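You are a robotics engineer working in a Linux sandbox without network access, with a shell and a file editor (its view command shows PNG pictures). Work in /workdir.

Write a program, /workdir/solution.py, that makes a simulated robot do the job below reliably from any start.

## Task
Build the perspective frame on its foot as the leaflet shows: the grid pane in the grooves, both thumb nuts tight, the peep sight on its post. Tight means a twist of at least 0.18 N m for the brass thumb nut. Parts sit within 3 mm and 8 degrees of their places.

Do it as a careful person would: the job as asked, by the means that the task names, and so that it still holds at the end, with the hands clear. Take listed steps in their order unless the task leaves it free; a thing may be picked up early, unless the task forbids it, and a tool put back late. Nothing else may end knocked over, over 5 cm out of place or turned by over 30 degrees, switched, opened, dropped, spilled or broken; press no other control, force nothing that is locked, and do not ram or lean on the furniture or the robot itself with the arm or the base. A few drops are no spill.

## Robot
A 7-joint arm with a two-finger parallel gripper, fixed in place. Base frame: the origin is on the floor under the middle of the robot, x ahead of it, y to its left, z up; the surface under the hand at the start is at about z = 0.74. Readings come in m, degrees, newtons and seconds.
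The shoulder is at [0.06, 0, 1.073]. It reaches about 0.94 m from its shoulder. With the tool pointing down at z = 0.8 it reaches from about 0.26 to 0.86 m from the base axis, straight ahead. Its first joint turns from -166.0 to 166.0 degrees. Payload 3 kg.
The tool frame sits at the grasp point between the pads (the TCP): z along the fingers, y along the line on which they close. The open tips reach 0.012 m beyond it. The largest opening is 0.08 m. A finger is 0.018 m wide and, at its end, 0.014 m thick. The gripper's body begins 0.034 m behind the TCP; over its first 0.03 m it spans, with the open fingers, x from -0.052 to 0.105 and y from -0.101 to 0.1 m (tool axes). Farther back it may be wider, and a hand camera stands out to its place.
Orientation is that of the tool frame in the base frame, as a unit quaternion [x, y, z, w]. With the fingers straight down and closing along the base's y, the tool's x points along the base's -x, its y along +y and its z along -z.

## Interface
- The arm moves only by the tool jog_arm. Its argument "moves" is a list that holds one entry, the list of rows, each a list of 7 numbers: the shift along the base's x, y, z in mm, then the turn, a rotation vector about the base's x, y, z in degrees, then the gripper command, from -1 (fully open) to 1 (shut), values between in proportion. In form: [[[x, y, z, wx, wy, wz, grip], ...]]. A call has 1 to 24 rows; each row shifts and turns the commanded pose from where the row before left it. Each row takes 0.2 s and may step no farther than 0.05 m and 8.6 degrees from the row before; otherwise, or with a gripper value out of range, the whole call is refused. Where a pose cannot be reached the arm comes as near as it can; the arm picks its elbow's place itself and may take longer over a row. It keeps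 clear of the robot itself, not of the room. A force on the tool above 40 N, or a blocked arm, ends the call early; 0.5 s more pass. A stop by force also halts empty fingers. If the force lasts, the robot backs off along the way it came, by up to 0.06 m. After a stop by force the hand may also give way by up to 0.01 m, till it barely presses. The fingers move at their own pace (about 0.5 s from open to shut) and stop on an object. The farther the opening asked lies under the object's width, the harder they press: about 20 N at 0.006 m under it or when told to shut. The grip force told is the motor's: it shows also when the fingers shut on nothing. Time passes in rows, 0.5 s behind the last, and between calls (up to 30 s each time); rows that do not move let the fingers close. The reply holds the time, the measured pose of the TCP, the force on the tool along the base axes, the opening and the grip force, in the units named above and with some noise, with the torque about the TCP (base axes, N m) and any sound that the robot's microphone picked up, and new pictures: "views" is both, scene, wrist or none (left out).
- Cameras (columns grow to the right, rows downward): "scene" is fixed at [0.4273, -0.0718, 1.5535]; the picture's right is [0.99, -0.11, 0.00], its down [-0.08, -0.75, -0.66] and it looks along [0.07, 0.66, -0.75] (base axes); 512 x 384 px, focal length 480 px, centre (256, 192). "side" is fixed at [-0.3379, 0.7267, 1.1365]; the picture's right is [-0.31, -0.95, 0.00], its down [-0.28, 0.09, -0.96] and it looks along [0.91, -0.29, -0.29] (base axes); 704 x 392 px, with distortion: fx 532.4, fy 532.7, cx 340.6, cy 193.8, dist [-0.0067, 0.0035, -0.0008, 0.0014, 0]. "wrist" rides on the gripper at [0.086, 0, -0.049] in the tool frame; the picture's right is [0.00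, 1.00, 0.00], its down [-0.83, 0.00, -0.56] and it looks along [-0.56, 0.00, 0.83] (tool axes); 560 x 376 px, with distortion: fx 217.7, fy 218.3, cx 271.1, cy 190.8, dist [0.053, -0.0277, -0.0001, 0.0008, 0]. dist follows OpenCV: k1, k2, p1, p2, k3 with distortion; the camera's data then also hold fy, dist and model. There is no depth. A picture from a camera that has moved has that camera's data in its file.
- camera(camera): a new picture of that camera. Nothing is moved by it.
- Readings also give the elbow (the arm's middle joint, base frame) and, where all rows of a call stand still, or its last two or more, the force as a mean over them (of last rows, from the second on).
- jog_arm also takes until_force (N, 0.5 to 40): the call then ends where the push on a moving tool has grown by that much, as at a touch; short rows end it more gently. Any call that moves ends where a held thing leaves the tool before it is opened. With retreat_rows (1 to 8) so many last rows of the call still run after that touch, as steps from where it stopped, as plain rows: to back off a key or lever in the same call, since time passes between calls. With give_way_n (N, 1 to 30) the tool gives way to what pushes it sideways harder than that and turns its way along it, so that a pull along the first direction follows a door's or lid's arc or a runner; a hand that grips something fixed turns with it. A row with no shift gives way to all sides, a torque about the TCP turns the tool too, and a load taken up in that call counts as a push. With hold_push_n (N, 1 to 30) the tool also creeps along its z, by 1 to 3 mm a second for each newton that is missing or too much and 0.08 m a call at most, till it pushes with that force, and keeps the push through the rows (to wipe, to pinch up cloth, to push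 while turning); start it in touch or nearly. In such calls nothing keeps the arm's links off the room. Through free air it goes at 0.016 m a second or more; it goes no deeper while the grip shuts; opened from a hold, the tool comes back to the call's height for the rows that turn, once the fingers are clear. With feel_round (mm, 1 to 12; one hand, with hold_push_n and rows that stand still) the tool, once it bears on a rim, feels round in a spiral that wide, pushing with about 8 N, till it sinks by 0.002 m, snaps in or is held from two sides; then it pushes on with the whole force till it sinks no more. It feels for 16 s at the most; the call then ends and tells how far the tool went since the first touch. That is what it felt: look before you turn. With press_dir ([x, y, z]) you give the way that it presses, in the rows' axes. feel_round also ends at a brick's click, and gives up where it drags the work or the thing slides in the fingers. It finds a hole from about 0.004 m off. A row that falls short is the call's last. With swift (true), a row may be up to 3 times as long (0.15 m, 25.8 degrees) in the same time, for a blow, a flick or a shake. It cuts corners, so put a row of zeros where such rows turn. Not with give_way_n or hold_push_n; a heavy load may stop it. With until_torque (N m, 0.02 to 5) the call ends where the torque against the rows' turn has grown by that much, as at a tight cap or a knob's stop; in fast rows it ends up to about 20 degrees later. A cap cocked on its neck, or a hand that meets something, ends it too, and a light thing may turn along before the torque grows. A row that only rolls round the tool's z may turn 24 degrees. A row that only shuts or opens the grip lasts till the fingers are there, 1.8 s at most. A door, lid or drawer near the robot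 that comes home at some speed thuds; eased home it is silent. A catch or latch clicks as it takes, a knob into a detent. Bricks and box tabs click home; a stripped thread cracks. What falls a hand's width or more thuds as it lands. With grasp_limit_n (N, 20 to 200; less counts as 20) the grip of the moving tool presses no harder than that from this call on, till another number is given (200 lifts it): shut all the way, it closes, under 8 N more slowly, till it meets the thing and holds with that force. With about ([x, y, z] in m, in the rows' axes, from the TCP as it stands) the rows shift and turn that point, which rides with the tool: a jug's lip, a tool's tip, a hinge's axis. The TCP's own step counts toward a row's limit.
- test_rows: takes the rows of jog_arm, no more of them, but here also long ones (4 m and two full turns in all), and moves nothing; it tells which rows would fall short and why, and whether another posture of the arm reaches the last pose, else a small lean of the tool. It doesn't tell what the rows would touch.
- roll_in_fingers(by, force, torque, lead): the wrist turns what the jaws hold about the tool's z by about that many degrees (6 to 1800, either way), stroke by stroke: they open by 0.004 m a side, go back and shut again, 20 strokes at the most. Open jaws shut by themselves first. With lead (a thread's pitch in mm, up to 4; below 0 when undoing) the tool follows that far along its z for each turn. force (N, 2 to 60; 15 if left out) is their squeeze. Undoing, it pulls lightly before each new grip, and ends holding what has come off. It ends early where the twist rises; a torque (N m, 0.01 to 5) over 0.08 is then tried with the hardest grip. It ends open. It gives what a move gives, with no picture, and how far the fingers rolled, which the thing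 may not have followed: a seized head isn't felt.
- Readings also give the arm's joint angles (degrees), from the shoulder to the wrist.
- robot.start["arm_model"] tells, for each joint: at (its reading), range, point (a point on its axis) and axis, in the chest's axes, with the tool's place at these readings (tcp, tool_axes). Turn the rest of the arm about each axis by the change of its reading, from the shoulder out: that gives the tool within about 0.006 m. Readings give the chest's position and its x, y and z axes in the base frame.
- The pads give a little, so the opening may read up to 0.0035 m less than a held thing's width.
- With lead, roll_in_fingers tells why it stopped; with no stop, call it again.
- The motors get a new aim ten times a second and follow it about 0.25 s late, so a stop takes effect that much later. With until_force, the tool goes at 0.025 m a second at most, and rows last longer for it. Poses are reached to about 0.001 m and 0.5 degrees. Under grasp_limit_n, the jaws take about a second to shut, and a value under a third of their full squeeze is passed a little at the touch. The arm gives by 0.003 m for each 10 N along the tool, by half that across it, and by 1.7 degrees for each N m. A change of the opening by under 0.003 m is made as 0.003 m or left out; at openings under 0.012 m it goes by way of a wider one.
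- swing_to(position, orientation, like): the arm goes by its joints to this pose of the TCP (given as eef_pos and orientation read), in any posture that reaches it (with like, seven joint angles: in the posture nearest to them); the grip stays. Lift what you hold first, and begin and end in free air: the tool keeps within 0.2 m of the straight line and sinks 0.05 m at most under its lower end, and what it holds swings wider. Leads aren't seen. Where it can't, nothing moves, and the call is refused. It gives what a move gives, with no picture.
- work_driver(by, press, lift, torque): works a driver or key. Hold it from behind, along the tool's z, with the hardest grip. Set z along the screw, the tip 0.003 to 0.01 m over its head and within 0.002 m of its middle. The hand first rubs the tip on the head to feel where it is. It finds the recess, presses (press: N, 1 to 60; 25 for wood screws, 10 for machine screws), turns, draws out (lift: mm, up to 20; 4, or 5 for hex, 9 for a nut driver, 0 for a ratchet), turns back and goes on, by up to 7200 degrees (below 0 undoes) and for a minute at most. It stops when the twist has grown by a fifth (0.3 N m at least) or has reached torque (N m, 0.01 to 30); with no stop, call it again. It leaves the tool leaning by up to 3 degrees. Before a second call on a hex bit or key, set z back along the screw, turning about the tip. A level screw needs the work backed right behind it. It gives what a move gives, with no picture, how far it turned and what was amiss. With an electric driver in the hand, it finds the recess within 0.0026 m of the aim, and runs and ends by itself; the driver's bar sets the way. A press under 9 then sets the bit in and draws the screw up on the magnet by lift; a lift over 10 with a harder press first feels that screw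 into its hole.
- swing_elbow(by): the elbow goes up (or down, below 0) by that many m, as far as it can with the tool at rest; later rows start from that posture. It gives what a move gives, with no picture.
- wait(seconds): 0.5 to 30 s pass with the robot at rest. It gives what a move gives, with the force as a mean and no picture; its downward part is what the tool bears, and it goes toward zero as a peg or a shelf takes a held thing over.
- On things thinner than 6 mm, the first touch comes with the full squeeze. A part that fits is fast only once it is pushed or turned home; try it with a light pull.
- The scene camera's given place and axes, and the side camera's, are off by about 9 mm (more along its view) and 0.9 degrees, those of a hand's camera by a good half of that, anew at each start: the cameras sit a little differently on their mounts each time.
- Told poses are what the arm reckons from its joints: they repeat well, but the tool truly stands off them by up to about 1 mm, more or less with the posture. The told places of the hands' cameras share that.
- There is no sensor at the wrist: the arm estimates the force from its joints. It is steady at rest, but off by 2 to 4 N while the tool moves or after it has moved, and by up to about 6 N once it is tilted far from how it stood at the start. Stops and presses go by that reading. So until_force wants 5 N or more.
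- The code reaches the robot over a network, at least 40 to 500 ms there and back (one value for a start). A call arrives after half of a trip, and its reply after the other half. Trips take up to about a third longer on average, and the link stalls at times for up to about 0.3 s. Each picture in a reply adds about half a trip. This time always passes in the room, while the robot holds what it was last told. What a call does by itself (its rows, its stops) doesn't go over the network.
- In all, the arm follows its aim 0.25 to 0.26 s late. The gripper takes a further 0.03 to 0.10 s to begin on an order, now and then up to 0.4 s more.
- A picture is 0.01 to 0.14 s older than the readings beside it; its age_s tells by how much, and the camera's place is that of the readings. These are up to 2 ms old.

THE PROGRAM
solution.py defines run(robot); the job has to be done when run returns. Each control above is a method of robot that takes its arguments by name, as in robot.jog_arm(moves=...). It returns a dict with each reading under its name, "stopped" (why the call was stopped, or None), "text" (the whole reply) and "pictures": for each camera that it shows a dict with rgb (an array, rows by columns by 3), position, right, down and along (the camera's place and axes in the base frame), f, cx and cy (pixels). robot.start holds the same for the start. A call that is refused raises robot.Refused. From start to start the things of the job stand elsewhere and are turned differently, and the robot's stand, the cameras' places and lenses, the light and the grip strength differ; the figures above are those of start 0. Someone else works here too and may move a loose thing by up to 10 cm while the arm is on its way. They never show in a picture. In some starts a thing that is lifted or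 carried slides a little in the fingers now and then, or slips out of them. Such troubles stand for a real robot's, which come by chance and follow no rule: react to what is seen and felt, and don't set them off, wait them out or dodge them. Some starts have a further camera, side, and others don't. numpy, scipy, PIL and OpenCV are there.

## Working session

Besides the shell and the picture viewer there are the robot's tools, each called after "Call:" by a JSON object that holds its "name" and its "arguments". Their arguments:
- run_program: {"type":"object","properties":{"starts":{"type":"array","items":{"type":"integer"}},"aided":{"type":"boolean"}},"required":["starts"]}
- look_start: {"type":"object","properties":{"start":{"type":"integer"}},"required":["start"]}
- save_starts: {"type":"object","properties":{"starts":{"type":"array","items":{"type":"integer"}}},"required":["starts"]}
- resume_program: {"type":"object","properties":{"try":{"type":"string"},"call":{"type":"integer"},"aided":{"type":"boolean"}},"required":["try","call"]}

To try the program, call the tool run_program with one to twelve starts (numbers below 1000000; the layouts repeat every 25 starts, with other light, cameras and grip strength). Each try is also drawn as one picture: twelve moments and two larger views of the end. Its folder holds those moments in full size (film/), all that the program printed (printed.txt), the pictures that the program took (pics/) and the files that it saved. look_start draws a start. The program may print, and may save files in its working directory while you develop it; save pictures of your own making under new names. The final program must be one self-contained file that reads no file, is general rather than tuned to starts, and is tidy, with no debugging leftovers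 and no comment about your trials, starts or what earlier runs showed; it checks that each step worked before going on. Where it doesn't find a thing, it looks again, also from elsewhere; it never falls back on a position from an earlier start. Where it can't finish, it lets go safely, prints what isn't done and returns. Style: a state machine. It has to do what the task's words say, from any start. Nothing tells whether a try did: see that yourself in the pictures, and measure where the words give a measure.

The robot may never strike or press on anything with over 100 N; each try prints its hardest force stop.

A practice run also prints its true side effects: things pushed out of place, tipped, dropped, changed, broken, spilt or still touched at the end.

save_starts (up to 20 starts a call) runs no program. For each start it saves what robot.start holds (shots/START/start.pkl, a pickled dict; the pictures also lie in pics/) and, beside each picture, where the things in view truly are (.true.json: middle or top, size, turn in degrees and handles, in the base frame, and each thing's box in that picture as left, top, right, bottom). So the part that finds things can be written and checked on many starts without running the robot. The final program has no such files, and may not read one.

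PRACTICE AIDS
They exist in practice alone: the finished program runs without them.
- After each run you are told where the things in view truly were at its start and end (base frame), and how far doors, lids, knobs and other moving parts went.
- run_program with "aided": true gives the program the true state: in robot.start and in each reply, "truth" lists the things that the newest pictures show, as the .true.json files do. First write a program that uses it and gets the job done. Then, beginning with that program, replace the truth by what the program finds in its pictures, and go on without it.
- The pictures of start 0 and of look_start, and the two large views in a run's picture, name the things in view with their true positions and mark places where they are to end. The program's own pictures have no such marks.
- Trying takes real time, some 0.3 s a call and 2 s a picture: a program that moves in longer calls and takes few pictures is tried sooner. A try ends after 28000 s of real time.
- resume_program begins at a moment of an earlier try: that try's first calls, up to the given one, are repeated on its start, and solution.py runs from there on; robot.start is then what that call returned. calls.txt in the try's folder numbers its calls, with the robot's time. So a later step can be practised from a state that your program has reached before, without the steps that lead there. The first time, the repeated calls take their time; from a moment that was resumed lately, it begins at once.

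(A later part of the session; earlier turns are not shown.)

```bash
cd /workdir && wc -l src/*.py && cat src/f_job.py
```

```text
   244 src/a_geometry.py
   224 src/b_models.py
   423 src/c_vision.py
   165 src/d_arm.py
   349 src/e_plan.py
   581 src/f_job.py
  1986 total


# --------------------------------------------------------------------------------------
# The job, as a state machine. Each state does one thing, checks it, and names the next state
# --------------------------------------------------------------------------------------
OVERVIEW = [(-110, -70, 250, 10, 0), (-250, -110, 250, 90, 12), (-130, -40, 250, 175, 0), (0, -70, 240, 235, 18),
            (70, -40, 240, 180, 12), (280, -100, 240, 165, 0), (230, -120, 240, 90, 15), (0, -130, 240, 90, -18),
            (130, -90, 240, 10, 0)]
RINGS = [(1, 0, 0), (1.5, -70, 20), (1.25, 40, -25), (0.7, -130, 0)]
HUNCH, FOUND, SURE = 0.25, 0.48, 0.58
TIGHT = 0.25
TRIES, PICKS, FAULTS = 10, 14, 4
ENTRY = 14 * MM
SEATED = 2 * MM
HOLD_DOUBT = np.r_[np.array([0.18, 0.3, 0.34]) * MM, np.radians([0.3, 0.4, 0.1])]
SLIDE = np.r_[np.array([2, 0, 2]) * MM, np.radians([0.5, 4, 0.2])]
SUPPORT = operator.attrgetter("support")


class Setback(Exception):
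    """A step did not go as it should."""


class NoWay(Setback):
    """The hand cannot get there."""


class Part:
    """place is None while the part is in the hand or not found. merit tells how well the pictures bear the place out."""

    def __init__(self, kind):
        self.kind = kind
        self.place = self.seat = None
        self.pictures, self.merit, self.confirmed = [], 0.0, False


class Bench:
    """Where everything is believed to be."""

    def __init__(self):
        self.board = self.foot = None
        self.parts = [Part(kind) for kind in (PANE, SILL, RAIL, STILE, STILE, POST, NUT, NUT, SIGHT)]

    def things(self, without=None):
        things = [(BOARD, self.board), (FOOT, self.foot), (ROOM, self.board)]
        return things + [(part.kind.shape, part.place) for part in self.parts if part is not without and part.place is not None]

    def move_foot(self, foot):
        for part in self.parts:
            if part.seat:
                part.place = foot @ inverse(self.foot) @ part.place
        self.foot = foot


def apart(shape, first, second):
    """How far any corner of the shape moves from one place to the other."""
    return np.linalg.norm(carry(first, shape.hull) - carry(second, shape.hull), axis=1).max()


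class Job:
    """hold is the tool's pose in the axes of the part that it holds, grasp the same as it was first felt or seen."""

    def __init__(self, robot):
        self.robot = robot
        self.arm = Arm(robot)
        self.bench = Bench()
        self.seats = leaflet_steps()
        self.mount, self.pale = CAMERA_MOUNT, None
        self.seat = self.part = self.origin = None
        self.hold = self.grasp = self.width = self.doubt = None
        self.twin = self.lean = self.release = None
        self.tries = self.picks = self.faults = self.rounds = 0
        self.trouble = ""

    def run(self):
        state = self.survey
        state = DEBUG.resume(self) or state  # DEBUG
        while state:
            DEBUG.state(self, state)  # DEBUG
            try:
                state = state()
            except (Setback, self.robot.Refused) as setback:
                DEBUG.say('SETBACK', setback)  # DEBUG
                self.trouble = str(setback)
                self.tries += 1
                state = self.recover if self.tries < TRIES else self.give_up if self.tries == TRIES else self.finish

    # ---- moving ----
    def planner(self, part=None):
        planner = Planner(self.arm.linkage, self.bench, part, self.seat)
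        if self.hold is not None:
            planner.slack = SLACKS[-1]
        return planner

    def check_hold(self):
        arm = self.arm
        if self.hold is None or (abs(arm.opening - self.width) < 1.5 * MM and "left the tool" not in arm.stopped):
            return
        arm.rest(3)
        self.width, self.faults = arm.opening, FAULTS
        if arm.opening > 1.5 * MM:
            raise Setback(f"the {self.part.kind.name} turned in the fingers")
        self.hold = None
        raise Setback(f"the {self.part.kind.name} slipped out of the fingers")

    def expect(self, arrived):
        why = self.arm.stopped
        self.check_hold()
        if not arrived:
            raise Setback(f"the hand was stopped: {why}")

    def travel(self, goal, opening=None):
        """Takes the hand, and what it holds, to the goal over everything in the way. An empty hand arrives with the opening."""
        arm = self.arm
        if opening is not None and opening < arm.opening - 1 * MM:
            arm.grip(opening)
        load = np.zeros((0, 3)) if self.hold is None else carry(inverse(self.hold), self.part.kind.skin)
        way, over = offset(arm.pose, goal), None
        if np.linalg.norm(way[:3]) > 12 * MM or np.linalg.norm(way[3:]) > 0.1:
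            start = arm.aim
            route = self.planner().route(start, arm.joints, goal, round(arm.opening, 3), load)
            if route is None:
                raise NoWay("there is no free way for the hand")
            top, over, joints = route
            if top is not start:
                self.expect(arm.move(top))
            self.expect(arm.swing(over, joints))
        if over is not goal:
            self.expect(arm.move(goal) if self.hold is None else arm.move(goal, until_force=14))
        if opening is not None and opening > arm.opening + 1 * MM:
            arm.grip(opening)

    def set_down(self, tool, opening):
        """Lowers the held part until it bears on something or the tool is at this pose, and lets it go."""
        self.travel(shift(z=APPROACH) @ tool)
        for way, force in ((8 * MM, 9), (0, 6)):
            if not self.arm.move(shift(z=way) @ tool, until_force=force):
                break
        self.check_hold()
        self.let_go(opening)

    def let_go(self, opening):
        self.hold = None
        self.arm.grip(opening)
        self.expect(self.arm.move(pose(withdrawal(self.arm.pose) * APPROACH) @ self.arm.aim))

    def aim(self, height, aside=(0, 0)):
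        """The tool pose that puts the held part this high over its seat."""
        return self.bench.foot @ shift(*aside) @ self.seat.course(height, self.lean) @ self.twin @ self.hold

    def height(self):
        return (self.arm.pose - self.aim(0))[2, 3]

    def lower(self):
        """Lowers the part along its course until it meets something, slowly where it may."""
        seat, top = self.seat, self.height()
        slow = seat.depth - ENTRY
        heights = np.r_[np.arange(top, slow, -2 * MM), np.arange(min(top, slow), 6 * MM, -5 * MM),
                        np.arange(min(top, slow, 6 * MM), -4 * MM, -2 * MM)][1:]
        for stretch, force in ((heights[heights >= slow], 5), (heights[heights < slow], 8)):
            if not self.arm.follow([self.aim(height) for height in stretch], until_force=force):
                break
        self.check_hold()
        DEBUG.err(self, 'lowered')  # DEBUG

    def straighten(self):
        """Levels a bar that one of the rods has cocked in the fingers, by raising its low end."""
        faults = self.faults
        if not self.measure_hold(self.look(), True):
            ends = carry(self.arm.pose @ inverse(self.hold), np.outer([1, -1], X) * ROD_X * MM)
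            self.expect(self.arm.move(self.aim(self.height() + np.ptp(ends[:, 2]) / 2), 2 * MM))
            DEBUG.err(self, 'levelled')  # DEBUG
        self.faults = faults

    def wiggle(self):
        """Works the part to and fro over the spot that it is aimed at, bearing on it lightly."""
        top = self.height()
        way = [self.aim(top - (0.8 + 0.1 * row) * MM, 1.7 * MM * math.sin(row * np.pi / 2) * turn(Z, 23 * row)[:2, 0])
               for row in range(23)]
        self.expect(self.arm.follow(way))
        DEBUG.err(self, 'wiggled')  # DEBUG

    def feel(self):
        self.arm.rest(3, hold_push_n=self.seat.press, feel_round=2, press_dir=[0, 0, -1])
        DEBUG.err(self, 'felt')  # DEBUG

    # ---- looking ----
    def look(self):
        self.arm.rest(views="wrist")
        picture = Picture(self.arm.reply["pictures"]["wrist"], self.arm, self.mount)
        DEBUG.picture(self)  # DEBUG
        self.check_hold()
        return picture

    def look_from(self, tools):
        pictures = []
        for tool in tools:
            with contextlib.suppress(NoWay):
                self.travel(tool, FULL_OPENING)
                pictures.append(self.look())
        if len(pictures) < 2:
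            raise Setback("the camera cannot get a good view")
        return pictures

    def overview(self, rise):
        """Pictures of the whole bench; from other places each time that it has been looked over in vain."""
        wider, back, twist = RINGS[self.rounds % len(RINGS)]
        self.rounds += 1
        planner = self.planner()
        views = [self.bench.board @ spot(x * wider, y + back, z + rise, heading + twist) @ turn(Y, pitch) @ POINTING_DOWN
                 for x, y, z, heading, pitch in OVERVIEW]
        return self.look_from([view[0] for view in map(planner.within_reach, views) if view])

    def recognise(self, part, pictures):
        """Whether the pictures show the part where it was, in a free holder or on its course into the seat."""
        bench, kind, seat = self.bench, part.kind, self.seat
        things = bench.things(part)
        taken = np.array([place[:3, 3] for _, place in things])
        guesses = [bench.board @ holder for holder in HOLDERS.get(kind, ())]
        guesses = [guess for guess in guesses if np.linalg.norm(taken - guess[:3, 3], axis=1).min() > 0.02]
        if part.place is not None:
            guesses.append(part.place)
        if part is self.part:
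            guesses += [bench.foot @ seat.course(height) @ turn(Y, cocked) for height in np.arange(0, seat.depth, 4 * MM)
                        for cocked in ((0, 2, -2, 4, -4) if kind in (SILL, RAIL) else (0,))]
        best = Search(pictures, kind, self.pale, things, bench.board).expected(guesses)
        DEBUG.say('  guess', kind.name, best and ('%.2f %.2f' % (best.merit, best.support), DEBUG.where(best.place, kind)))  # DEBUG
        part.pictures, part.merit = pictures, best.merit if best else 0.0
        part.place = best.place if part.merit > SURE else None
        return part.place is not None

    def search(self, part, pictures, bar):
        """Whether the pictures show the part anywhere, with at least this merit."""
        fit = Search(pictures, part.kind, self.pale, self.bench.things(part), self.bench.board).best() if part.kind is not PANE else None
        DEBUG.say('  search', part.kind.name, fit and ('%.2f' % fit.merit, DEBUG.where(fit.place, part.kind)))  # DEBUG
        if fit and fit.merit > bar:
            part.place, part.merit = fit.place, fit.merit
        return part.place is not None

    def locate(self, pictures):
        """Finds all loose parts anew: first those that are where they are expected, then the others, longest first."""
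        loose = sorted((part for part in self.bench.parts if not part.seat), key=lambda part: part is self.part)
        missing = [part for part in loose if not self.recognise(part, pictures)]
        for part in self.bench.parts:
            part.confirmed = False
            if part in missing:
                self.search(part, pictures, HUNCH if part is self.part else FOUND)

    def measure_hold(self, picture, suspect=False):
        """Finds in the picture just how the part sits in the fingers. False if it has slid; a suspect needs less proof."""
        kind, tool, things = self.part.kind, picture.tool, self.bench.things()

        def fitted(slip):
            return Fit([picture], kind.shape, tool @ slip @ inverse(self.grasp), self.doubt + SLIDE, things, (6, 4, 3, 2, 1.5, 1.5), tool)

        steady = slid = Fit([picture], kind.close_up, tool @ inverse(self.grasp), self.doubt, things, (3, 2, 1.5, 1.5), tool)
        if kind is not PANE:
            slid = fitted(np.eye(4))
            if slid.support < 0.55:
                other = max((fitted(shift(x * MM, 0, z * MM) @ turn(Y, pitch)) for x, z in ((0, 0), (4, 0), (-4, 0), (0, 4), (0, 8))
                             for pitch in (0, 5, -5, 11, -11, 18, -18, 27, -27)), key=SUPPORT)
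                DEBUG.say('  other %.2f' % other.support, DEBUG.step(offset(tool, other.place @ self.grasp)))  # DEBUG
                slid = other if other.support > slid.support + 0.15 else slid
        proof = max(0.4, steady.support + (0.06 if suspect else 0.2))
        moved = slid.support > proof and apart(kind.shape, slid.place, steady.place) > 1.2 * MM
        DEBUG.say('  hold %.2f' % steady.support, DEBUG.step(offset(tool, steady.place @ self.grasp)), 'slid %.2f' % slid.support, DEBUG.step(offset(tool, slid.place @ self.grasp)), 'SLID' * bool(moved))  # DEBUG
        self.hold = inverse((slid if moved else steady).place) @ tool
        DEBUG.fit(picture, [(kind.shape, tool @ inverse(self.hold))])  # DEBUG
        if moved:
            self.grasp, self.faults = self.hold, self.faults + 1
        elif steady.support < 0.3 and kind.colour == "wood":
            self.faults = FAULTS
        return not moved and self.faults < FAULTS

    def measure_foot(self, picture):
        bench = self.bench
        screens = [thing for thing in bench.things() if thing[0] is not FOOT]
        if self.hold is not None:
            screens.append((self.part.kind.shape, picture.tool @ inverse(self.hold)))
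        fit = Fit([picture], FOOT, bench.foot, spread(0.6, 0.3, 0.05, 0.1), screens, (3, 2, 1.5, 1.5), picture.tool)
        DEBUG.say('  foot %.2f %.0f' % (fit.support, fit.amount), DEBUG.step(offset(bench.foot @ self.seat.place, fit.place @ self.seat.place)))  # DEBUG
        DEBUG.fit(picture, [(FOOT, fit.place)])  # DEBUG
        if fit.support > 0.5:
            bench.move_foot(fit.place)

    # ---- states ----
    def survey(self):
        """Finds the board from afar, then the foot and the parts from above."""
        arm, bench = self.arm, self.bench
        rough = find_board([Picture(self.robot.start["pictures"]["scene"])], arm.linkage.shoulder)
        bench.board = bench.foot = rough
        pictures = self.overview(0)
        self.mount, bench.board, bench.foot, support = calibrate(pictures, find_board(pictures, arm.linkage.shoulder))
        DEBUG.B = bench.board  # DEBUG
        DEBUG.say('calibration %.2f' % support, DEBUG.step(offset(CAMERA_MOUNT, self.mount)))  # DEBUG
        self.pale = pale_wood(pictures, bench.foot)
        self.locate(pictures)
        self.rounds = 0
        return self.choose

    def review(self):
        """Looks the bench over again, since a part that fell or was moved may have disturbed others."""
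        pictures = self.overview(50)
        for part in self.bench.parts:
            if part.kind is POST:
                part.seat = None
        self.locate(pictures)
        if self.part.place is None:
            raise Setback(f"the {self.part.kind.name} is nowhere to be seen")
        self.part.merit = 0.0
        return self.choose

    def choose(self):
        """Takes up the first step of the leaflet that is not done, with the part that is nearest to it."""
        bench = self.bench
        seat = next((seat for seat in self.seats if seat not in [part.seat for part in bench.parts]), None)
        if seat is None:
            return self.finish
        if self.seat is None or self.seats.index(seat) > self.seats.index(self.seat):
            self.tries = self.picks = self.rounds = 0
        if seat is not self.seat:
            target = (bench.foot @ seat.place)[:3, 3]
            self.seat, self.part = seat, min((part for part in bench.parts if part.kind is seat.kind and not part.seat),
                                             key=lambda part: np.inf if part.place is None else np.linalg.norm(part.place[:3, 3] - target))
        part = self.part
        if part.place is None:
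            return self.review
        if part.merit < SURE:
            return self.find
        if part.kind is not NUT and seat.holds(inverse(bench.foot) @ part.place):
            part.seat = seat
            return self.choose
        return self.pick

    def find(self):
        """Looks for the part from close by where it is believed to be."""
        part, before = self.part, self.part.place
        pictures = self.look_from(self.planner().viewpoints(carry(before, part.kind.shape.middle), 3))
        if not self.recognise(part, pictures) and not self.search(part, pictures, FOUND):
            raise Setback(f"the {part.kind.name} is not where it seemed to be")
        part.merit, part.confirmed, self.rounds = 1.0, True, 0
        return self.choose

    def pick(self):
        """Grasps the part. One that is already on its way into the seat is not lifted."""
        arm, bench, part, seat = self.arm, self.bench, self.part, self.seat
        kind, planner = part.kind, self.planner(part)
        self.picks += 1
        if self.picks > PICKS:
            raise Setback(f"{seat.name} does not go into place")
        on_course = seat.holds(inverse(bench.foot) @ part.place, 4 * MM, seat.depth - 0.5 * MM)
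        picking = planner.picking(part.place, not on_course and kind is not PANE)
        if picking is None:
            part.merit = 0.0
            raise Setback(f"there is no way to grasp the {kind.name}")
        effort, number, tool, opening = picking
        grasp, square, width = inverse(part.place) @ tool, grasps_of(kind).poses[number], grasps_of(kind).widths[number]
        DEBUG.say('  picking %.1f' % effort, DEBUG.where(tool), 'grasp', grasp[:3, 3] * 1000, width, opening, 'on course' * bool(on_course))  # DEBUG
        back = pose(withdrawal(tool) * APPROACH)
        self.travel(back @ tool, opening)
        if not self.refit(self.look()):
            return self.find
        tool = part.place @ grasp
        self.expect(arm.move(pose(withdrawal(tool) * 25 * MM) @ tool))
        self.expect(arm.move(tool, until_force=10))
        arm.grip(0)
        DEBUG.say('  opening %.1f' % (arm.opening * 1000))  # DEBUG
        if abs(arm.opening - width) > 4 * MM or arm.opening < 1.5 * MM:
            self.let_go(opening)
            raise Setback(f"the fingers missed the {kind.name}")
        self.hold = self.grasp = nudge(square, offset(tool, arm.pose) * [1, 0, 1, 0, 1, 0])
        self.doubt = HOLD_DOUBT + [0, 0, 0, abs(offset(square, grasp)[3]), 0, 0]
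        self.width, self.faults, self.release = arm.opening, 0, opening
        self.origin, part.place, part.confirmed = part.place, None, False
        if on_course:
            self.twin = min(kind.twins, key=lambda twin: apart(kind.shape, bench.foot @ seat.place @ twin, self.origin))
            self.lean = 0.0
            return self.tighten if kind is NUT else self.press
        self.expect(arm.move(shift(z=max(APPROACH, planner.lift(self.origin))) @ arm.aim, until_force=20))
        return self.examine

    def refit(self, picture):
        """Brings the part's place up to date with a picture from just above it. False if it seems to be gone."""
        part, kind, things = self.part, self.part.kind, self.bench.things(self.part)
        flat = angle_between(kind.levelled(part.place)[:3, 2], part.place[:3, 2]) < 1.5
        guess = kind.levelled(part.place) if flat else part.place
        fit = Fit([picture] + part.pictures, kind.shape, guess, spread(1, 0.5, 0.02 if flat else 1, 2), things, (3, 2, 1.5, 1.5))
        close = Fit([picture], kind.close_up, fit.place, spread(0.7, 0.3, 0.02 if flat else 0.5, 1), things, (5, 4, 3, 2, 1.5, 1.5))
        DEBUG.say('  refit %.2f %.2f' % (fit.support, close.support), DEBUG.step(offset(part.place, fit.place)), DEBUG.step(offset(fit.place, close.place)))  # DEBUG
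        DEBUG.fit(picture, [(kind.shape, close.place)])  # DEBUG
        part.place = close.place if close.support > 0.5 else fit.place
        return close.support > 0.35 or part.confirmed

    def examine(self):
        """Sees how the part is held. If that is unclear, or has done no good, the part is to be grasped anew."""
        if self.part.kind is PANE:
            self.hold = self.grasp = min((twin @ self.grasp for twin in PANE.twins), key=lambda hold: np.abs(hold - PANE_HOLD).sum())
            return self.regrip if self.faults else self.carry
        if self.part.kind is not SIGHT:
            self.measure_hold(self.look(), self.faults > 0)
        return self.park if self.faults >= FAULTS else self.carry

    def carry(self):
        """Takes the held part to just over its seat, or to a parking place if it can't be seated like this."""
        seating = self.planner(self.part).seating(self.hold, self.width, self.arm.joints)
        if seating is None:
            return self.regrip if self.part.kind is PANE else self.park
        self.twin, self.lean, self.release = seating
        DEBUG.say('  seating', self.lean, self.release, DEBUG.where(self.aim(0)))  # DEBUG
        self.travel(self.aim(self.seat.depth + HOVER))
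        picture = self.look()
        steady = self.measure_hold(picture)
        self.measure_foot(picture)
        if not steady:
            return self.park if self.faults >= FAULTS else self.carry
        return self.slot if self.part.kind is PANE else self.insert

    def park(self):
        """Sets the part down where it can be grasped in a better way."""
        parking = self.planner(self.part).parking(self.hold, self.width)
        _, place, tool, opening = parking or (0, self.origin, self.origin @ self.hold, self.width + 7 * MM)
        DEBUG.say('  parking', parking is not None, DEBUG.where(tool), DEBUG.where(place, self.part.kind))  # DEBUG
        self.set_down(tool, opening)
        self.part.place = place
        return self.find

    def regrip(self):
        """Stands the pane on its edge and slides the loosened fingers to its middle, where the camera looks down one end."""
        arm = self.arm
        place = self.planner(self.part).standing(self.hold)
        if place is None:
            raise Setback("there is no place to stand the grid pane")
        DEBUG.say('  standing', DEBUG.where(place), DEBUG.where(place @ self.hold))  # DEBUG
        self.travel(shift(z=30 * MM) @ place @ self.hold)
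        if arm.move(shift(z=10 * MM) @ place @ self.hold, until_force=9):
            arm.move(shift(z=-4 * MM) @ place @ self.hold, 2 * MM, until_force=6)
        self.check_hold()
        arm.grip(13 * MM)
        arrived = arm.move(place @ PANE_HOLD, 12 * MM)
        arm.grip(0)
        self.hold = nudge(PANE_HOLD, offset(place @ PANE_HOLD, arm.pose) * [1, 0, 1, 0, 1, 0])
        self.width, self.doubt, self.faults = PANE_SIZE[1] * MM, HOLD_DOUBT * [1, 1, 1, 1, 0.1, 1], 0
        self.expect(arrived)
        picture = self.look()
        along = pane_shift(picture, picture.tool @ inverse(self.hold))
        DEBUG.say('  along %.2f' % (along * 1000))  # DEBUG
        self.hold = self.grasp = shift(x=-along) @ self.hold
        DEBUG.fit(picture, [(PANE.shape, picture.tool @ inverse(self.hold))])  # DEBUG
        self.expect(arm.move(shift(z=30 * MM) @ arm.aim))
        return self.carry

    def insert(self):
        self.expect(self.arm.move(self.aim(self.seat.depth + 5 * MM), until_force=10))
        DEBUG.err(self, 'over')  # DEBUG
        return self.tighten if self.part.kind is NUT else self.press

    def press(self):
        """Works the part down its course until it is home."""
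        seat = self.seat
        remedies = [self.wiggle, self.wiggle, self.feel] if seat.guide else [self.wiggle, self.feel]
        self.lower()
        fruitless, lowest = 0, self.height()
        while self.height() > SEATED:
            if fruitless == len(remedies):
                self.faults += FAULTS // 2
                raise Setback(f"{seat.name} does not go in")
            if seat.guide:
                self.straighten()
            remedies[fruitless]()
            self.lower()
            fruitless += 1
            if self.height() < lowest - 6 * MM:
                fruitless, lowest = 0, self.height()
        self.let_go(self.release)
        return self.inspect

    def slot(self):
        """Feeds the pane into one groove and then the other, each corner shaking across its groove as it sinks."""
        arm, seat = self.arm, self.seat
        end = math.copysign(1, self.hold[0, 3] + 20 * MM)

        def tipped(height, inward, raised, aside=0.0, askew=0.0):
            corner = spot(end * PANE_SIZE[0] / 2, 0, 0, 90 - end * 90)
            tip = corner @ spot(-inward, aside, 0, askew) @ turn(Y, raised) @ inverse(corner)
            return self.aim(seat.depth + height * MM) @ inverse(self.hold) @ tip @ self.hold

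        arm.rest(views="scene"); DEBUG.picture(self)  # DEBUG
        self.faults += 1
        parts = np.linspace(0, 1, 24)
        shake = np.sin(parts * 8 * np.pi)
        self.expect(arm.move(tipped(4, 3, 2.5)))
        DEBUG.err(self, 'over')  # DEBUG
        self.expect(arm.follow([tipped(1.5 - 5.5 * part, 3, 2.5, 1.6 * side) for part, side in zip(parts, shake)]))
        DEBUG.err(self, 'first')  # DEBUG
        self.expect(arm.move(tipped(-4, -1.2, 2.5), 1.5 * MM))
        DEBUG.err(self, 'pushed')  # DEBUG
        self.expect(arm.follow([tipped(-4, -1.2, 2 - 2 * part, 0, 0.8 * side) for part, side in zip(parts, shake)]))
        DEBUG.err(self, 'second')  # DEBUG
        arm.move(self.aim(seat.depth - 14 * MM), 3 * MM, until_force=6)
        self.check_hold()
        arm.rest(views="both"); DEBUG.picture(self)  # DEBUG
        DEBUG.err(self, 'entered')  # DEBUG
        if self.height() < seat.depth - 10 * MM:
            self.lower()
        if self.height() > 8 * MM:
            raise Setback("the grid pane does not go into its grooves")
        self.let_go(self.release)
        return self.inspect

    def tighten(self):
        """Sets the nut on its rod and turns it until it bears on the rail and the twist has risen."""
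        arm = self.arm
        self.lower()
        seated = self.aim(0)
        self.hold, tight = None, False
        for _ in range(5):
            arm.read(self.robot.roll_in_fingers(by=1800, force=15, torque=TIGHT, lead=1))
            height = (arm.pose - seated)[2, 3]
            DEBUG.say('  rolled', [x for x in arm.reply["text"].split(chr(10)) if x.startswith(('fingers', 'strokes', 'stopped', 'sound'))], 'z %.1f' % (height * 1000))  # DEBUG
            tight = "rose to the torque" in arm.stopped
            if arm.stopped or height < -6 * MM:
                break
        self.let_go(self.release)
        if not tight:
            raise Setback(f"{self.seat.name} does not get tight")
        return self.inspect

    def inspect(self):
        """Checks in a picture that the part is in its seat."""
        part, bench = self.part, self.bench
        picture = self.look()
        self.measure_foot(picture)
        place = bench.foot @ self.seat.place @ self.twin
        fit = Fit([picture], part.kind.close_up, place, spread(1, 1, 1, 10 if part.kind is NUT else 2), bench.things())
        DEBUG.say('  inspect %.2f %.0f' % (fit.support, fit.amount), DEBUG.step(offset(place, fit.place)))  # DEBUG
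        DEBUG.fit(picture, [(part.kind.shape, fit.place)])  # DEBUG
        part.place = fit.place
        if fit.support < 0.45 or not self.seat.holds(inverse(bench.foot) @ fit.place):
            return self.find
        part.seat = self.seat
        return self.choose

    def recover(self):
        """Backs the hand off. A part that is well into its seat is let go there, not drawn out again."""
        arm = self.arm
        if self.hold is not None and self.lean is not None and self.part.kind is not PANE:
            place = arm.pose @ inverse(self.hold)
            if self.seat.holds(inverse(self.bench.foot) @ place, 4 * MM, self.seat.depth - ENTRY):
                self.let_go(self.release)
                self.part.place = place
                return self.find
        rise = 30 * MM
        if self.hold is not None:
            rise = max(rise, self.planner(self.part).lift(arm.pose @ inverse(self.hold)))
        arm.move(shift(z=rise) @ arm.pose, until_force=15)
        self.check_hold()
        return self.examine if self.hold is not None else self.review if self.part else self.survey

    def give_up(self):
        """Sets down what the hand still holds."""
        if self.hold is not None:
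            self.park()
        return self.finish

    def finish(self):
        """Clears the hand away, and tells what is left undone."""
        if self.hold is not None:
            self.arm.move(shift(z=-0.3) @ self.arm.pose, until_force=8)
            self.arm.grip(self.width + 12 * MM)
        self.arm.move(shift(z=80 * MM) @ self.arm.pose, until_force=15)
        undone = [seat.name for seat in self.seats if seat not in [part.seat for part in self.bench.parts]]
        print(f"Stopped because {self.trouble}. Not done: {', '.join(undone)}." if undone else "The frame is built.")
        return None


def run(robot):
    job = Job(robot)
    try:  # DEBUG
        job.run()  # DEBUG
    finally:  # DEBUG
        DEBUG.save()  # DEBUG
```

```bash
cd /workdir && cat src/a_geometry.py src/b_models.py
```

```text
import contextlib
import functools
import itertools
import math
import operator

import cv2
import numpy as np
from scipy import ndimage
from scipy.spatial import cKDTree
from scipy.spatial.transform import Rotation

MM = 1e-3
X, Y, Z = np.eye(3)


# --------------------------------------------------------------------------------------
# Poses (4 x 4 matrices, metres) and solids
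# --------------------------------------------------------------------------------------
def pose(position=(0, 0, 0), rotation=None):
    matrix = np.eye(4)
    matrix[:3, 3] = position
    if rotation is not None:
        matrix[:3, :3] = rotation
    return matrix


def shift(x=0.0, y=0.0, z=0.0):
    return pose((x, y, z))


def turn(axis, degrees):
    vector = np.asarray(axis, float) * math.radians(degrees)
    return pose(rotation=cv2.Rodrigues(vector)[0])


def inverse(matrix):
    return np.linalg.inv(matrix)


def carry(matrix, points):
    """Points moved by a pose, or by each of a stack of poses."""
    if matrix.ndim > 2:
        return points @ np.swapaxes(matrix[..., :3, :3], -1, -2) + matrix[..., None, :3, 3]
    return points @ matrix[:3, :3].T + matrix[:3, 3]


def stack(positions, rotation_vectors):
    poses = np.tile(np.eye(4), (len(positions), 1, 1))
    poses[:, :3, :3] = Rotation.from_rotvec(rotation_vectors).as_matrix()
    poses[:, :3, 3] = positions
    return poses


def rotation_vector(rotation):
    return Rotation.from_matrix(rotation[:3, :3]).as_rotvec()


def slant(tools):
    """How far the fingers point away from straight down, in degrees."""
    return np.degrees(np.arccos(np.clip(-tools[..., 2, 2], -1, 1)))


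def nudge(matrix, step):
    """The pose shifted by step[:3] and turned by step[3:], both in its own axes."""
    return matrix @ pose(step[:3], cv2.Rodrigues(np.array(step[3:], float))[0])


def offset(first, second):
    """The step that nudges the first pose onto the second."""
    between = inverse(first) @ second
    return np.r_[between[:3, 3], rotation_vector(between)]


def unit(vector):
    return vector / np.maximum(np.linalg.norm(vector, axis=-1, keepdims=True), 1e-12)


def angle_between(first, second):
    return math.degrees(math.acos(np.clip(unit(first) @ unit(second), -1, 1)))


def ramp(value, low, high):
    return np.clip((value - low) / (high - low), 0, 1)


def rectangle(x0, x1, y0, y1):
    return np.array([[x0, y0], [x1, y0], [x1, y1], [x0, y1]], float)


def centred(width, depth, x=0.0, y=0.0):
    return rectangle(x - width / 2, x + width / 2, y - depth / 2, y + depth / 2)


def ring(diameter, x=0.0, y=0.0, sides=20):
    angles = np.arange(sides) * 2 * np.pi / sides
    return np.c_[x + diameter / 2 * np.cos(angles), y + diameter / 2 * np.sin(angles)]


ALONG_X = pose(rotation=np.c_[Y, Z, X])
ALONG_Y = pose(rotation=np.c_[X, Z, -Y])


class Shape:
    """A rigid thing as convex solids plus the lines that show on it. Sizes are given in mm."""

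    def __init__(self, spacing=2.0):
        self.spacing = spacing
        self.solids = []
        self.corners = []
        self.lines = []

    def solid(self, outline, low, high, frame=np.eye(4)):
        sides = np.roll(outline, -1, 0) - outline
        outward = unit(np.c_[sides[:, 1], -sides[:, 0], np.zeros(len(sides))])
        normals = np.vstack([outward, Z, -Z]) @ frame[:3, :3].T
        reach = np.r_[np.sum(outward[:, :2] * outline, 1), high, -low] * MM
        self.solids.append((normals, reach + normals @ frame[:3, 3]))
        corners = np.vstack([np.c_[outline, np.full(len(outline), z)] for z in (low, high)])
        self.corners.append(carry(frame, corners * MM))
        return self

    def line(self, start, end, first, second, frame=np.eye(4), kind=0):
        """A line between two faces. Kind 0 is a crease, 1 shows only in outline, 2 is a dark stroke, 3 a hole's rim."""
        start, end = np.array(start, float), np.array(end, float)
        count = max(1, round(np.linalg.norm(end - start) / self.spacing))
        points = start + (np.arange(count)[:, None] + 0.5) / count * (end - start)
        axes = np.array([unit(end - start), first, second]) @ frame[:3, :3].T
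        self.lines.append(np.c_[carry(frame, points * MM), np.tile(np.r_[axes.ravel(), kind], (count, 1))])
        return self

    def mark(self, outline, level, facing=1, frame=np.eye(4), kind=0):
        for start, end in zip(outline, np.roll(outline, -1, 0)):
            self.line((*start, level), (*end, level), facing * Z, facing * Z, frame, kind)
        return self

    def bore(self, diameter, x, y, low, high, frame=np.eye(4)):
        outline = ring(diameter, x, y, 12)
        return self.mark(outline, high, 1, frame, 3).mark(outline, low, -1, frame, 3)

    def prism(self, outline, low, high, frame=np.eye(4), pieces=None, ends=(True, True)):
        for piece in [outline] if pieces is None else pieces:
            self.solid(piece, low, high, frame)
        following = np.roll(outline, -1, 0)
        sides = following - outline
        outward = unit(np.c_[sides[:, 1], -sides[:, 0], np.zeros(len(sides))])
        for k, (start, end) in enumerate(zip(outline, following)):
            for level, cap, shown in ((low, -Z, ends[0]), (high, Z, ends[1])):
                if shown:
                    self.line((*start, level), (*end, level), outward[k], cap, frame)
            rounded = outward[k] @ outward[k - 1] > 0.8
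            self.line((*start, low), (*start, high), outward[k], outward[k - 1], frame, int(rounded))
        return self

    def finish(self):
        table = np.vstack(self.lines) if self.lines else np.zeros((0, 13))
        self.points, self.tangents, self.first, self.second = (table[:, k:k + 3] for k in (0, 3, 6, 9))
        self.kinds = table[:, 12].astype(int)
        self.hull = np.vstack(self.corners) if self.corners else self.points
        self.middle = (self.hull.min(0) + self.hull.max(0)) / 2
        self.radius = np.linalg.norm(self.hull - self.middle, axis=1).max()
        return self

    def blocks(self, eye, points, margin=0.25 * MM):
        """Which of the points this shape hides from the eye (both in the shape's own axes)."""
        hidden = np.zeros(len(points), bool)
        rays = points - eye
        along = np.clip(rays @ (self.middle - eye) / np.sum(rays * rays, 1), 0, 1)
        near = np.flatnonzero(np.linalg.norm(eye + along[:, None] * rays - self.middle, axis=1) < self.radius + abs(margin))
        if not len(near):
            return hidden
        for normals, reach in self.solids:
            slope = rays[near] @ normals.T
            slope[np.abs(slope) < 1e-12] = 1e-12
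            meet = (reach - margin - normals @ eye) / slope
            enter = np.where(slope < 0, meet, 0).max(1)
            leave = np.where(slope > 0, meet, 1).min(1)
            hidden[near] |= enter < leave
        return hidden

    def holds(self, points, margin=0.0):
        """Which of the points (in the shape's own axes) lie inside it, or within the margin of it."""
        inside = np.zeros(points.shape[:-1], bool)
        for normals, reach in self.solids:
            inside |= (points @ normals.T - reach).max(-1) < margin
        return inside

    def skin(self, spacing, depth=0.0):
        """Points spread over the surface, moved inward by depth."""
        found = []
        for (normals, reach), corners in zip(self.solids, self.corners):
            low, high = corners.min(0) + depth, corners.max(0) - depth
            steps = [np.linspace(a, b, max(2, math.ceil((b - a) / spacing) + 1)) for a, b in zip(low, high)]
            grid = np.stack(np.meshgrid(*steps), -1).reshape(-1, 3)
            beyond = grid @ normals.T - reach + depth
            outmost = beyond.max(1)
            near = np.abs(outmost) < spacing / 2
            grid = grid[near] - normals[beyond[near].argmax(1)] * outmost[near, None]
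            found.append(grid[(grid @ normals.T - reach + depth).max(1) < 0.3 * MM])
        return np.vstack(found)


class Relief:
    """The height of things over the table, on a millimetre grid in the board's axes."""

    SIZE = np.array([1200, 900])

    def __init__(self, board, things):
        self.back = inverse(board)
        self.heights = np.zeros(self.SIZE, np.float32)
        self.layers = {0: self.heights}
        for shape, place in things:
            for solid, corners in zip(shape.solids, shape.corners):
                self.add(*solid, corners, self.back @ place)

    def cells(self, points):
        return np.clip(np.rint(points[..., :2] / MM + self.SIZE / 2).astype(int), 0, self.SIZE - 1)

    def add(self, normals, reach, corners, place):
        cells = self.cells(carry(place, corners))
        low, high = cells.min(0), cells.max(0) + 1
        normals = normals @ place[:3, :3].T
        xs, ys = ((np.arange(low[k], high[k]) - self.SIZE[k] / 2) * MM for k in (0, 1))
        top, bottom = np.full((len(xs), len(ys)), np.inf), -np.inf
        for (x, y, z), limit in zip(normals, reach + normals @ place[:3, 3]):
            level = (limit - x * xs[:, None] - y * ys) / math.copysign(max(abs(z), 1e-6), z)
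            top, bottom = (np.minimum(top, level), bottom) if math.copysign(1, z) > 0 else (top, np.maximum(bottom, level))
        patch = self.heights[low[0]:high[0], low[1]:high[1]]
        patch[:] = np.where(top > bottom, np.maximum(patch, top), patch)

    def gaps(self, points, berth=0):
        """How high points lie over whatever stands within berth (mm) of them."""
        if berth not in self.layers:
            form = cv2.MORPH_ELLIPSE if berth < 12 else cv2.MORPH_RECT
            self.layers[berth] = cv2.dilate(self.heights, cv2.getStructuringElement(form, (2 * berth + 1,) * 2))
        points = carry(self.back, points)
        cells = self.cells(points)
        return points[..., 2] - self.layers[berth][cells[..., 0], cells[..., 1]]

    def settle(self, places, points):
        """The poses raised or lowered until the points (in their axes) just touch what is under them."""
        places = places.copy()
        places[..., 2, 3] -= self.gaps(carry(places, points)).min(-1)
        return places


# --------------------------------------------------------------------------------------
# The kit. Board axes: x along its length, y away from the robot, z up from the table (mm)
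# --------------------------------------------------------------------------------------
TABLE_HEIGHT = 0.74
BOARD_SIZE = (680, 310)
BOARD_TOP = 12
FOOT_SIZE = (240, 190)
FOOT_TOP = 36
ROD_X, ROD_Y, ROD_TOP = 90, 60, 178
MORTISE_Y, MORTISE_DEPTH = -68, 14
SILL_FLOOR = 12
STILE_HEIGHT = 110
STILE_BORE = -2.5
RAIL_HEIGHT = 12
POST_SHOULDER = 60.5
PANE_SIZE = (163, 3.6, 109)
HALF_TURN = turn(Z, 180)


def spot(x, y, z, heading=0.0):
    return shift(x * MM, y * MM, z * MM) @ turn(Z, heading)


def board_shape():
    shape = Shape(10).prism(centred(*BOARD_SIZE), 0, BOARD_TOP)
    shape.solid(centred(176, 22, 240, 90), BOARD_TOP, 30).solid(centred(34, 26, 200, 0), BOARD_TOP, 28.5)
    for x, y in itertools.product((1, -1), repeat=2):
        shape.solid(centred(30, 8, x * 113, y * 99.5), BOARD_TOP, 21)
        shape.solid(centred(8, 30, x * 124.5, y * 88), BOARD_TOP, 21)
    for x in (183, 247):
        shape.solid(ring(6, x, -86, 8), BOARD_TOP, 17)
    for y in (-50, 50):
        shape.solid(ring(6, -305, y, 8), BOARD_TOP, 48)
    return shape.finish()


def foot_shape():
    shape = Shape(4).prism(centred(*FOOT_SIZE), 16, FOOT_TOP, ends=(False, True))
    shape.mark(centred(18.8, 10.8, 0, MORTISE_Y), FOOT_TOP).mark(rectangle(-110, -20, -83, -67), FOOT_TOP)
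    for side in (1, -1):
        shape.prism(ring(6, side * ROD_X, ROD_Y, 16), FOOT_TOP, ROD_TOP, ends=(False, False))
    return shape.finish()


def room_shape():
    """The leaflet, leaning back behind the board, and the wall behind it."""
    leaflet = np.array([[174, 0], [330, 0], [330, 272], [318, 272]], float)
    return Shape().solid(leaflet, -215, 215, ALONG_X).solid(rectangle(-700, 700, 330, 500), 0, 900).finish()


def sill_shape():
    section = np.array([[-13.4, 0], [13.4, 0], [13.4, 18], [11, 18], [9.4, SILL_FLOOR],
                        [-9.4, SILL_FLOOR], [-11, 18], [-13.4, 18]])
    pieces = [rectangle(-13.4, 13.4, 0, SILL_FLOOR), section[1:5], section[[5, 6, 7, 0]]]
    shape = Shape(2.5).prism(section, -108, 108, ALONG_X, pieces)
    for side in (1, -1):
        shape.bore(7, side * ROD_X, 0, 0, SILL_FLOOR)
    return shape.finish()


def rail_shape():
    shape = Shape(2.5).prism(centred(216, 18), 0, RAIL_HEIGHT)
    for side in (1, -1):
        shape.bore(7, side * ROD_X, 0, 0, RAIL_HEIGHT)
    return shape.finish()


def stile_shape():
    section = np.array([[-11.5, -9], [11.5, -9], [11.5, -2.5], [5.5, -2.5], [5.5, 2.5], [11.5, 2.5],
                        [11.5, 9], [-11.5, 9]])
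    pieces = [rectangle(-11.5, 5.5, -9, 9), rectangle(0, 11.5, -9, -2.5), rectangle(0, 11.5, 2.5, 9)]
    return Shape().prism(section, 0, STILE_HEIGHT, pieces=pieces).bore(7, STILE_BORE, 0, 0, STILE_HEIGHT).finish()


def pane_shape():
    shape = Shape(3).prism(centred(*PANE_SIZE[:2]), 0, PANE_SIZE[2])
    for face in (1, -1):
        for x in range(-72, 73, 24):
            shape.line((x, face * 1.8, 6.5), (x, face * 1.8, 102.5), face * Y, face * Y, kind=2)
        for z in np.arange(6.5, 103, 24):
            shape.line((-72, face * 1.8, z), (72, face * 1.8, z), face * Y, face * Y, kind=2)
    return shape.finish()


def nut_shape():
    shape = Shape(1.5).prism(ring(28, sides=14), 4, 14).prism(ring(14, sides=14), 0, 4, ends=(True, False))
    return shape.bore(6.6, 0, 0, 0, 14).finish()


def post_shape():
    return Shape().prism(centred(18, 10), 0, POST_SHOULDER).prism(centred(11, 6), POST_SHOULDER, 70.5).finish()


def sight_shape():
    shape = Shape(1.5).prism(centred(20, 14), 0, 16).prism(ring(30, 0, 29, 28), -2.5, 2.5, ALONG_Y)
    return shape.bore(7, 0, 29, -2.5, 2.5, ALONG_Y).finish()


class Kind:
    """What is known of one sort of part.

    rests: the turns that lay it on one of its steady sides. twins: the turns that leave it unchanged.
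    grips: for the jaws, (closing axis, width, points to close on), in mm.
    close_up: the shape to look for from between the fingers, if that is another.
    """

    def __init__(self, name, shape, colour, rests, twins, grips, close_up=None):
        self.name, self.shape, self.colour, self.grips = name, shape, colour, grips
        self.close_up = close_up or shape
        self.rests = [np.eye(4)] + [turn(axis, degrees) for axis, degrees in rests]
        middle = pose(shape.middle)
        self.twins = [np.eye(4)] + [middle @ turn(axis, degrees) @ inverse(middle) for axis, degrees in twins]
        self.skin = shape.skin(4 * MM)
        core = shape.skin(2 * MM, 1.6 * MM)
        self.core = core[np.random.default_rng(0).permutation(len(core))[:60]]

    def levelled(self, place):
        """The place turned about the part's middle until it lies on the nearest steady side."""
        ups = [place[:3, :3] @ (rest @ twin)[2, :3] for rest in self.rests for twin in self.twins]
        up = max(ups, key=lambda direction: direction[2])
        centre = pose(carry(place, self.shape.middle))
        return centre @ turn(unit(np.cross(up, Z)), angle_between(up, Z)) @ inverse(centre) @ place


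ON_ANY_SIDE = [(X, 90), (X, -90), (Y, 90), (Y, -90)]
ANY_WAY_ROUND = [(X, 180), (Y, 180), (Z, 180)]
ALONG_A_BAR = (0, 28.5, 50, 72, 96)
SILL = Kind("sill", sill_shape(), "wood", [(X, 90), (X, -90), (X, 180)], [(Z, 180)],
            [(Y, 26.8, [(x, 0, 12) for x in ALONG_A_BAR]), (Z, 18, [(x, 0, 9) for x in ALONG_A_BAR])])
RAIL = Kind("head rail", rail_shape(), "wood", [(X, 90), (X, -90), (X, 180)], ANY_WAY_ROUND,
            [(axis, width, [(x, 0, 6) for x in ALONG_A_BAR]) for axis, width in ((Y, 18), (Z, 12))])
STILE = Kind("stile", stile_shape(), "wood", ON_ANY_SIDE, [(X, 180)],
             [(axis, width, [(0, 0, z) for z in (98, 80, 55)]) for axis, width in ((X, 23), (Y, 18))])
PANE = Kind("grid pane", pane_shape(), "grid", [(X, 90)], ANY_WAY_ROUND,
            [(Y, 3.6, [(x, 0, 99) for x in (8, 30, 50, 58, 70)])],
            Shape(0.8).prism(centred(*PANE_SIZE[:2]), 0, PANE_SIZE[2]).finish())
NUT = Kind("thumb nut", nut_shape(), "brass", [(X, 90), (X, -90), (X, 180)], [(Z, k * 360 / 14) for k in range(1, 14)],
           [(axis, 27.3, [(0, 0, 10)]) for axis in (X, Y)])
POST = Kind("post", post_shape(), "wood", ON_ANY_SIDE, [(Z, 180)],
            [(axis, width, [(0, 0, z) for z in (51, 38, 20)]) for axis, width in ((X, 18), (Y, 10))])
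SIGHT = Kind("peep sight", sight_shape(), "black", [(X, 99), (X, -99), (Y, 80), (Y, -80), (Y, 90)], [(Z, 180)],
             [(Y, 14, [(0, 0, 10)]), (Y, 5, [(0, 0, 30)]), (X, 20, [(0, 0, 7)]), (X, 30, [(0, 0, 29)])])
BOARD, FOOT, ROOM = board_shape(), foot_shape(), room_shape()
HOLDERS = {STILE: [spot(-302.5, 50, BOARD_TOP), spot(-302.5, -50, BOARD_TOP)],
           PANE: [spot(240, 90, 16)], POST: [spot(200, 0, 16)]}


class Seat:
    """A part's place in the foot's axes.

    The part goes in from depth mm above it, is pressed home with press newtons, and is steered
    by a point up to guide mm above its own bottom.
    """

    def __init__(self, name, kind, place, depth, press, guide=0):
        self.name, self.kind, self.place, self.press = name, kind, place, press
        self.depth, self.guide = depth * MM, guide * MM

    def course(self, height, lean=0.0):
        """The part's pose at this height over the seat, leaning towards the robot by lean degrees."""
        pivot = shift(*self.place[:2, 3], self.place[2, 3] + height + np.clip(self.depth - height, 0, self.guide))
        return pivot @ turn(X, lean) @ inverse(pivot) @ shift(z=height) @ self.place

    def holds(self, place, reach=2.5 * MM, rise=2.5 * MM):
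        """Whether a part at this place (in the foot's axes) is in the seat, or no more than rise above it."""
        middle = self.kind.shape.middle
        way = carry(place, middle) - carry(self.place, middle)
        turns = [inverse(self.place @ twin) @ place for twin in self.kind.twins]
        angle = min(angle_between(off[:3, 2], Z) if self.kind is NUT else math.degrees(np.linalg.norm(rotation_vector(off)))
                    for off in turns)
        return np.linalg.norm(way[:2]) < reach and -reach < way[2] < rise and angle < 7


def leaflet_steps():
    floor = FOOT_TOP + SILL_FLOOR
    head = floor + STILE_HEIGHT
    crown = head + RAIL_HEIGHT
    socket = FOOT_TOP - MORTISE_DEPTH
    return [Seat("the sill", SILL, spot(0, ROD_Y, FOOT_TOP), ROD_TOP - FOOT_TOP, 8, SILL_FLOOR / 2),
            Seat("the right stile", STILE, spot(ROD_X + STILE_BORE, ROD_Y, floor, 180), ROD_TOP - floor, 8),
            Seat("the left stile", STILE, spot(-ROD_X - STILE_BORE, ROD_Y, floor), ROD_TOP - floor, 8),
            Seat("the grid pane", PANE, spot(0, ROD_Y, floor), STILE_HEIGHT, 8, 100),
            Seat("the head rail", RAIL, spot(0, ROD_Y, head), ROD_TOP - head, 8, RAIL_HEIGHT / 2),
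            Seat("the right thumb nut", NUT, spot(ROD_X, ROD_Y, crown), ROD_TOP - crown, 8),
            Seat("the left thumb nut", NUT, spot(-ROD_X, ROD_Y, crown), ROD_TOP - crown, 8),
            Seat("the post", POST, spot(0, MORTISE_Y, socket), MORTISE_DEPTH, 12),
            Seat("the peep sight", SIGHT, spot(0, MORTISE_Y, socket + POST_SHOULDER), 9.5, 12)]


# --------------------------------------------------------------------------------------
# The hand, in tool axes
# --------------------------------------------------------------------------------------
CAMERA_TILT = math.radians(34.2)
CAMERA_MOUNT = pose((0.0858, 0, -0.0484), np.c_[Y, [-math.cos(CAMERA_TILT), 0, -math.sin(CAMERA_TILT)],
                                                [-math.sin(CAMERA_TILT), 0, math.cos(CAMERA_TILT)]])
POINTING_DOWN = pose(rotation=np.diag([-1.0, 1.0, -1.0]))
PANE_HOLD = spot(8, 0, 99, 180) @ POINTING_DOWN


def palm_shape():
    body = np.array([[-32, -126], [32, -126], [32, -90], [21, -34], [-21, -34], [-32, -90]], float)
    shape = Shape().solid(body, -103, 103, ALONG_Y).solid(rectangle(-52, -20, -18, 18), -86, -44)
    shape.solid(centred(27, 27), -23, 4, CAMERA_MOUNT)
    shape.solid(np.array([[20, -100], [26, -110], [90, -68], [84, -58]], float), -6, 6, ALONG_Y)
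    shape.solid(ring(96, sides=12), -265, -105).solid(rectangle(-38, 38, -92, 0), -160, -105)
    return shape.finish()


@functools.lru_cache(maxsize=None)
def finger_shape(opening, spare=0.0):
    """Both fingers at this opening (m), made thicker all round by spare (mm)."""
    shape = Shape()
    inner = opening / 2 / MM - spare
    for side in (np.eye(4), HALF_TURN):
        shape.solid(rectangle(-9 - spare, 9 + spare, inner, inner + 14 + 2 * spare), -9, 12 + spare, side)
        shank = np.array([[inner + 7, -40], [inner + 27 + 2 * spare, -40], [inner + 27 + 2 * spare, -28],
                          [inner + 16 + 2 * spare, -7], [inner + 3, -7]])
        shape.solid(shank, -10.5 - spare, 10.5 + spare, side @ ALONG_X)
    return shape.finish()


PALM = palm_shape()
```

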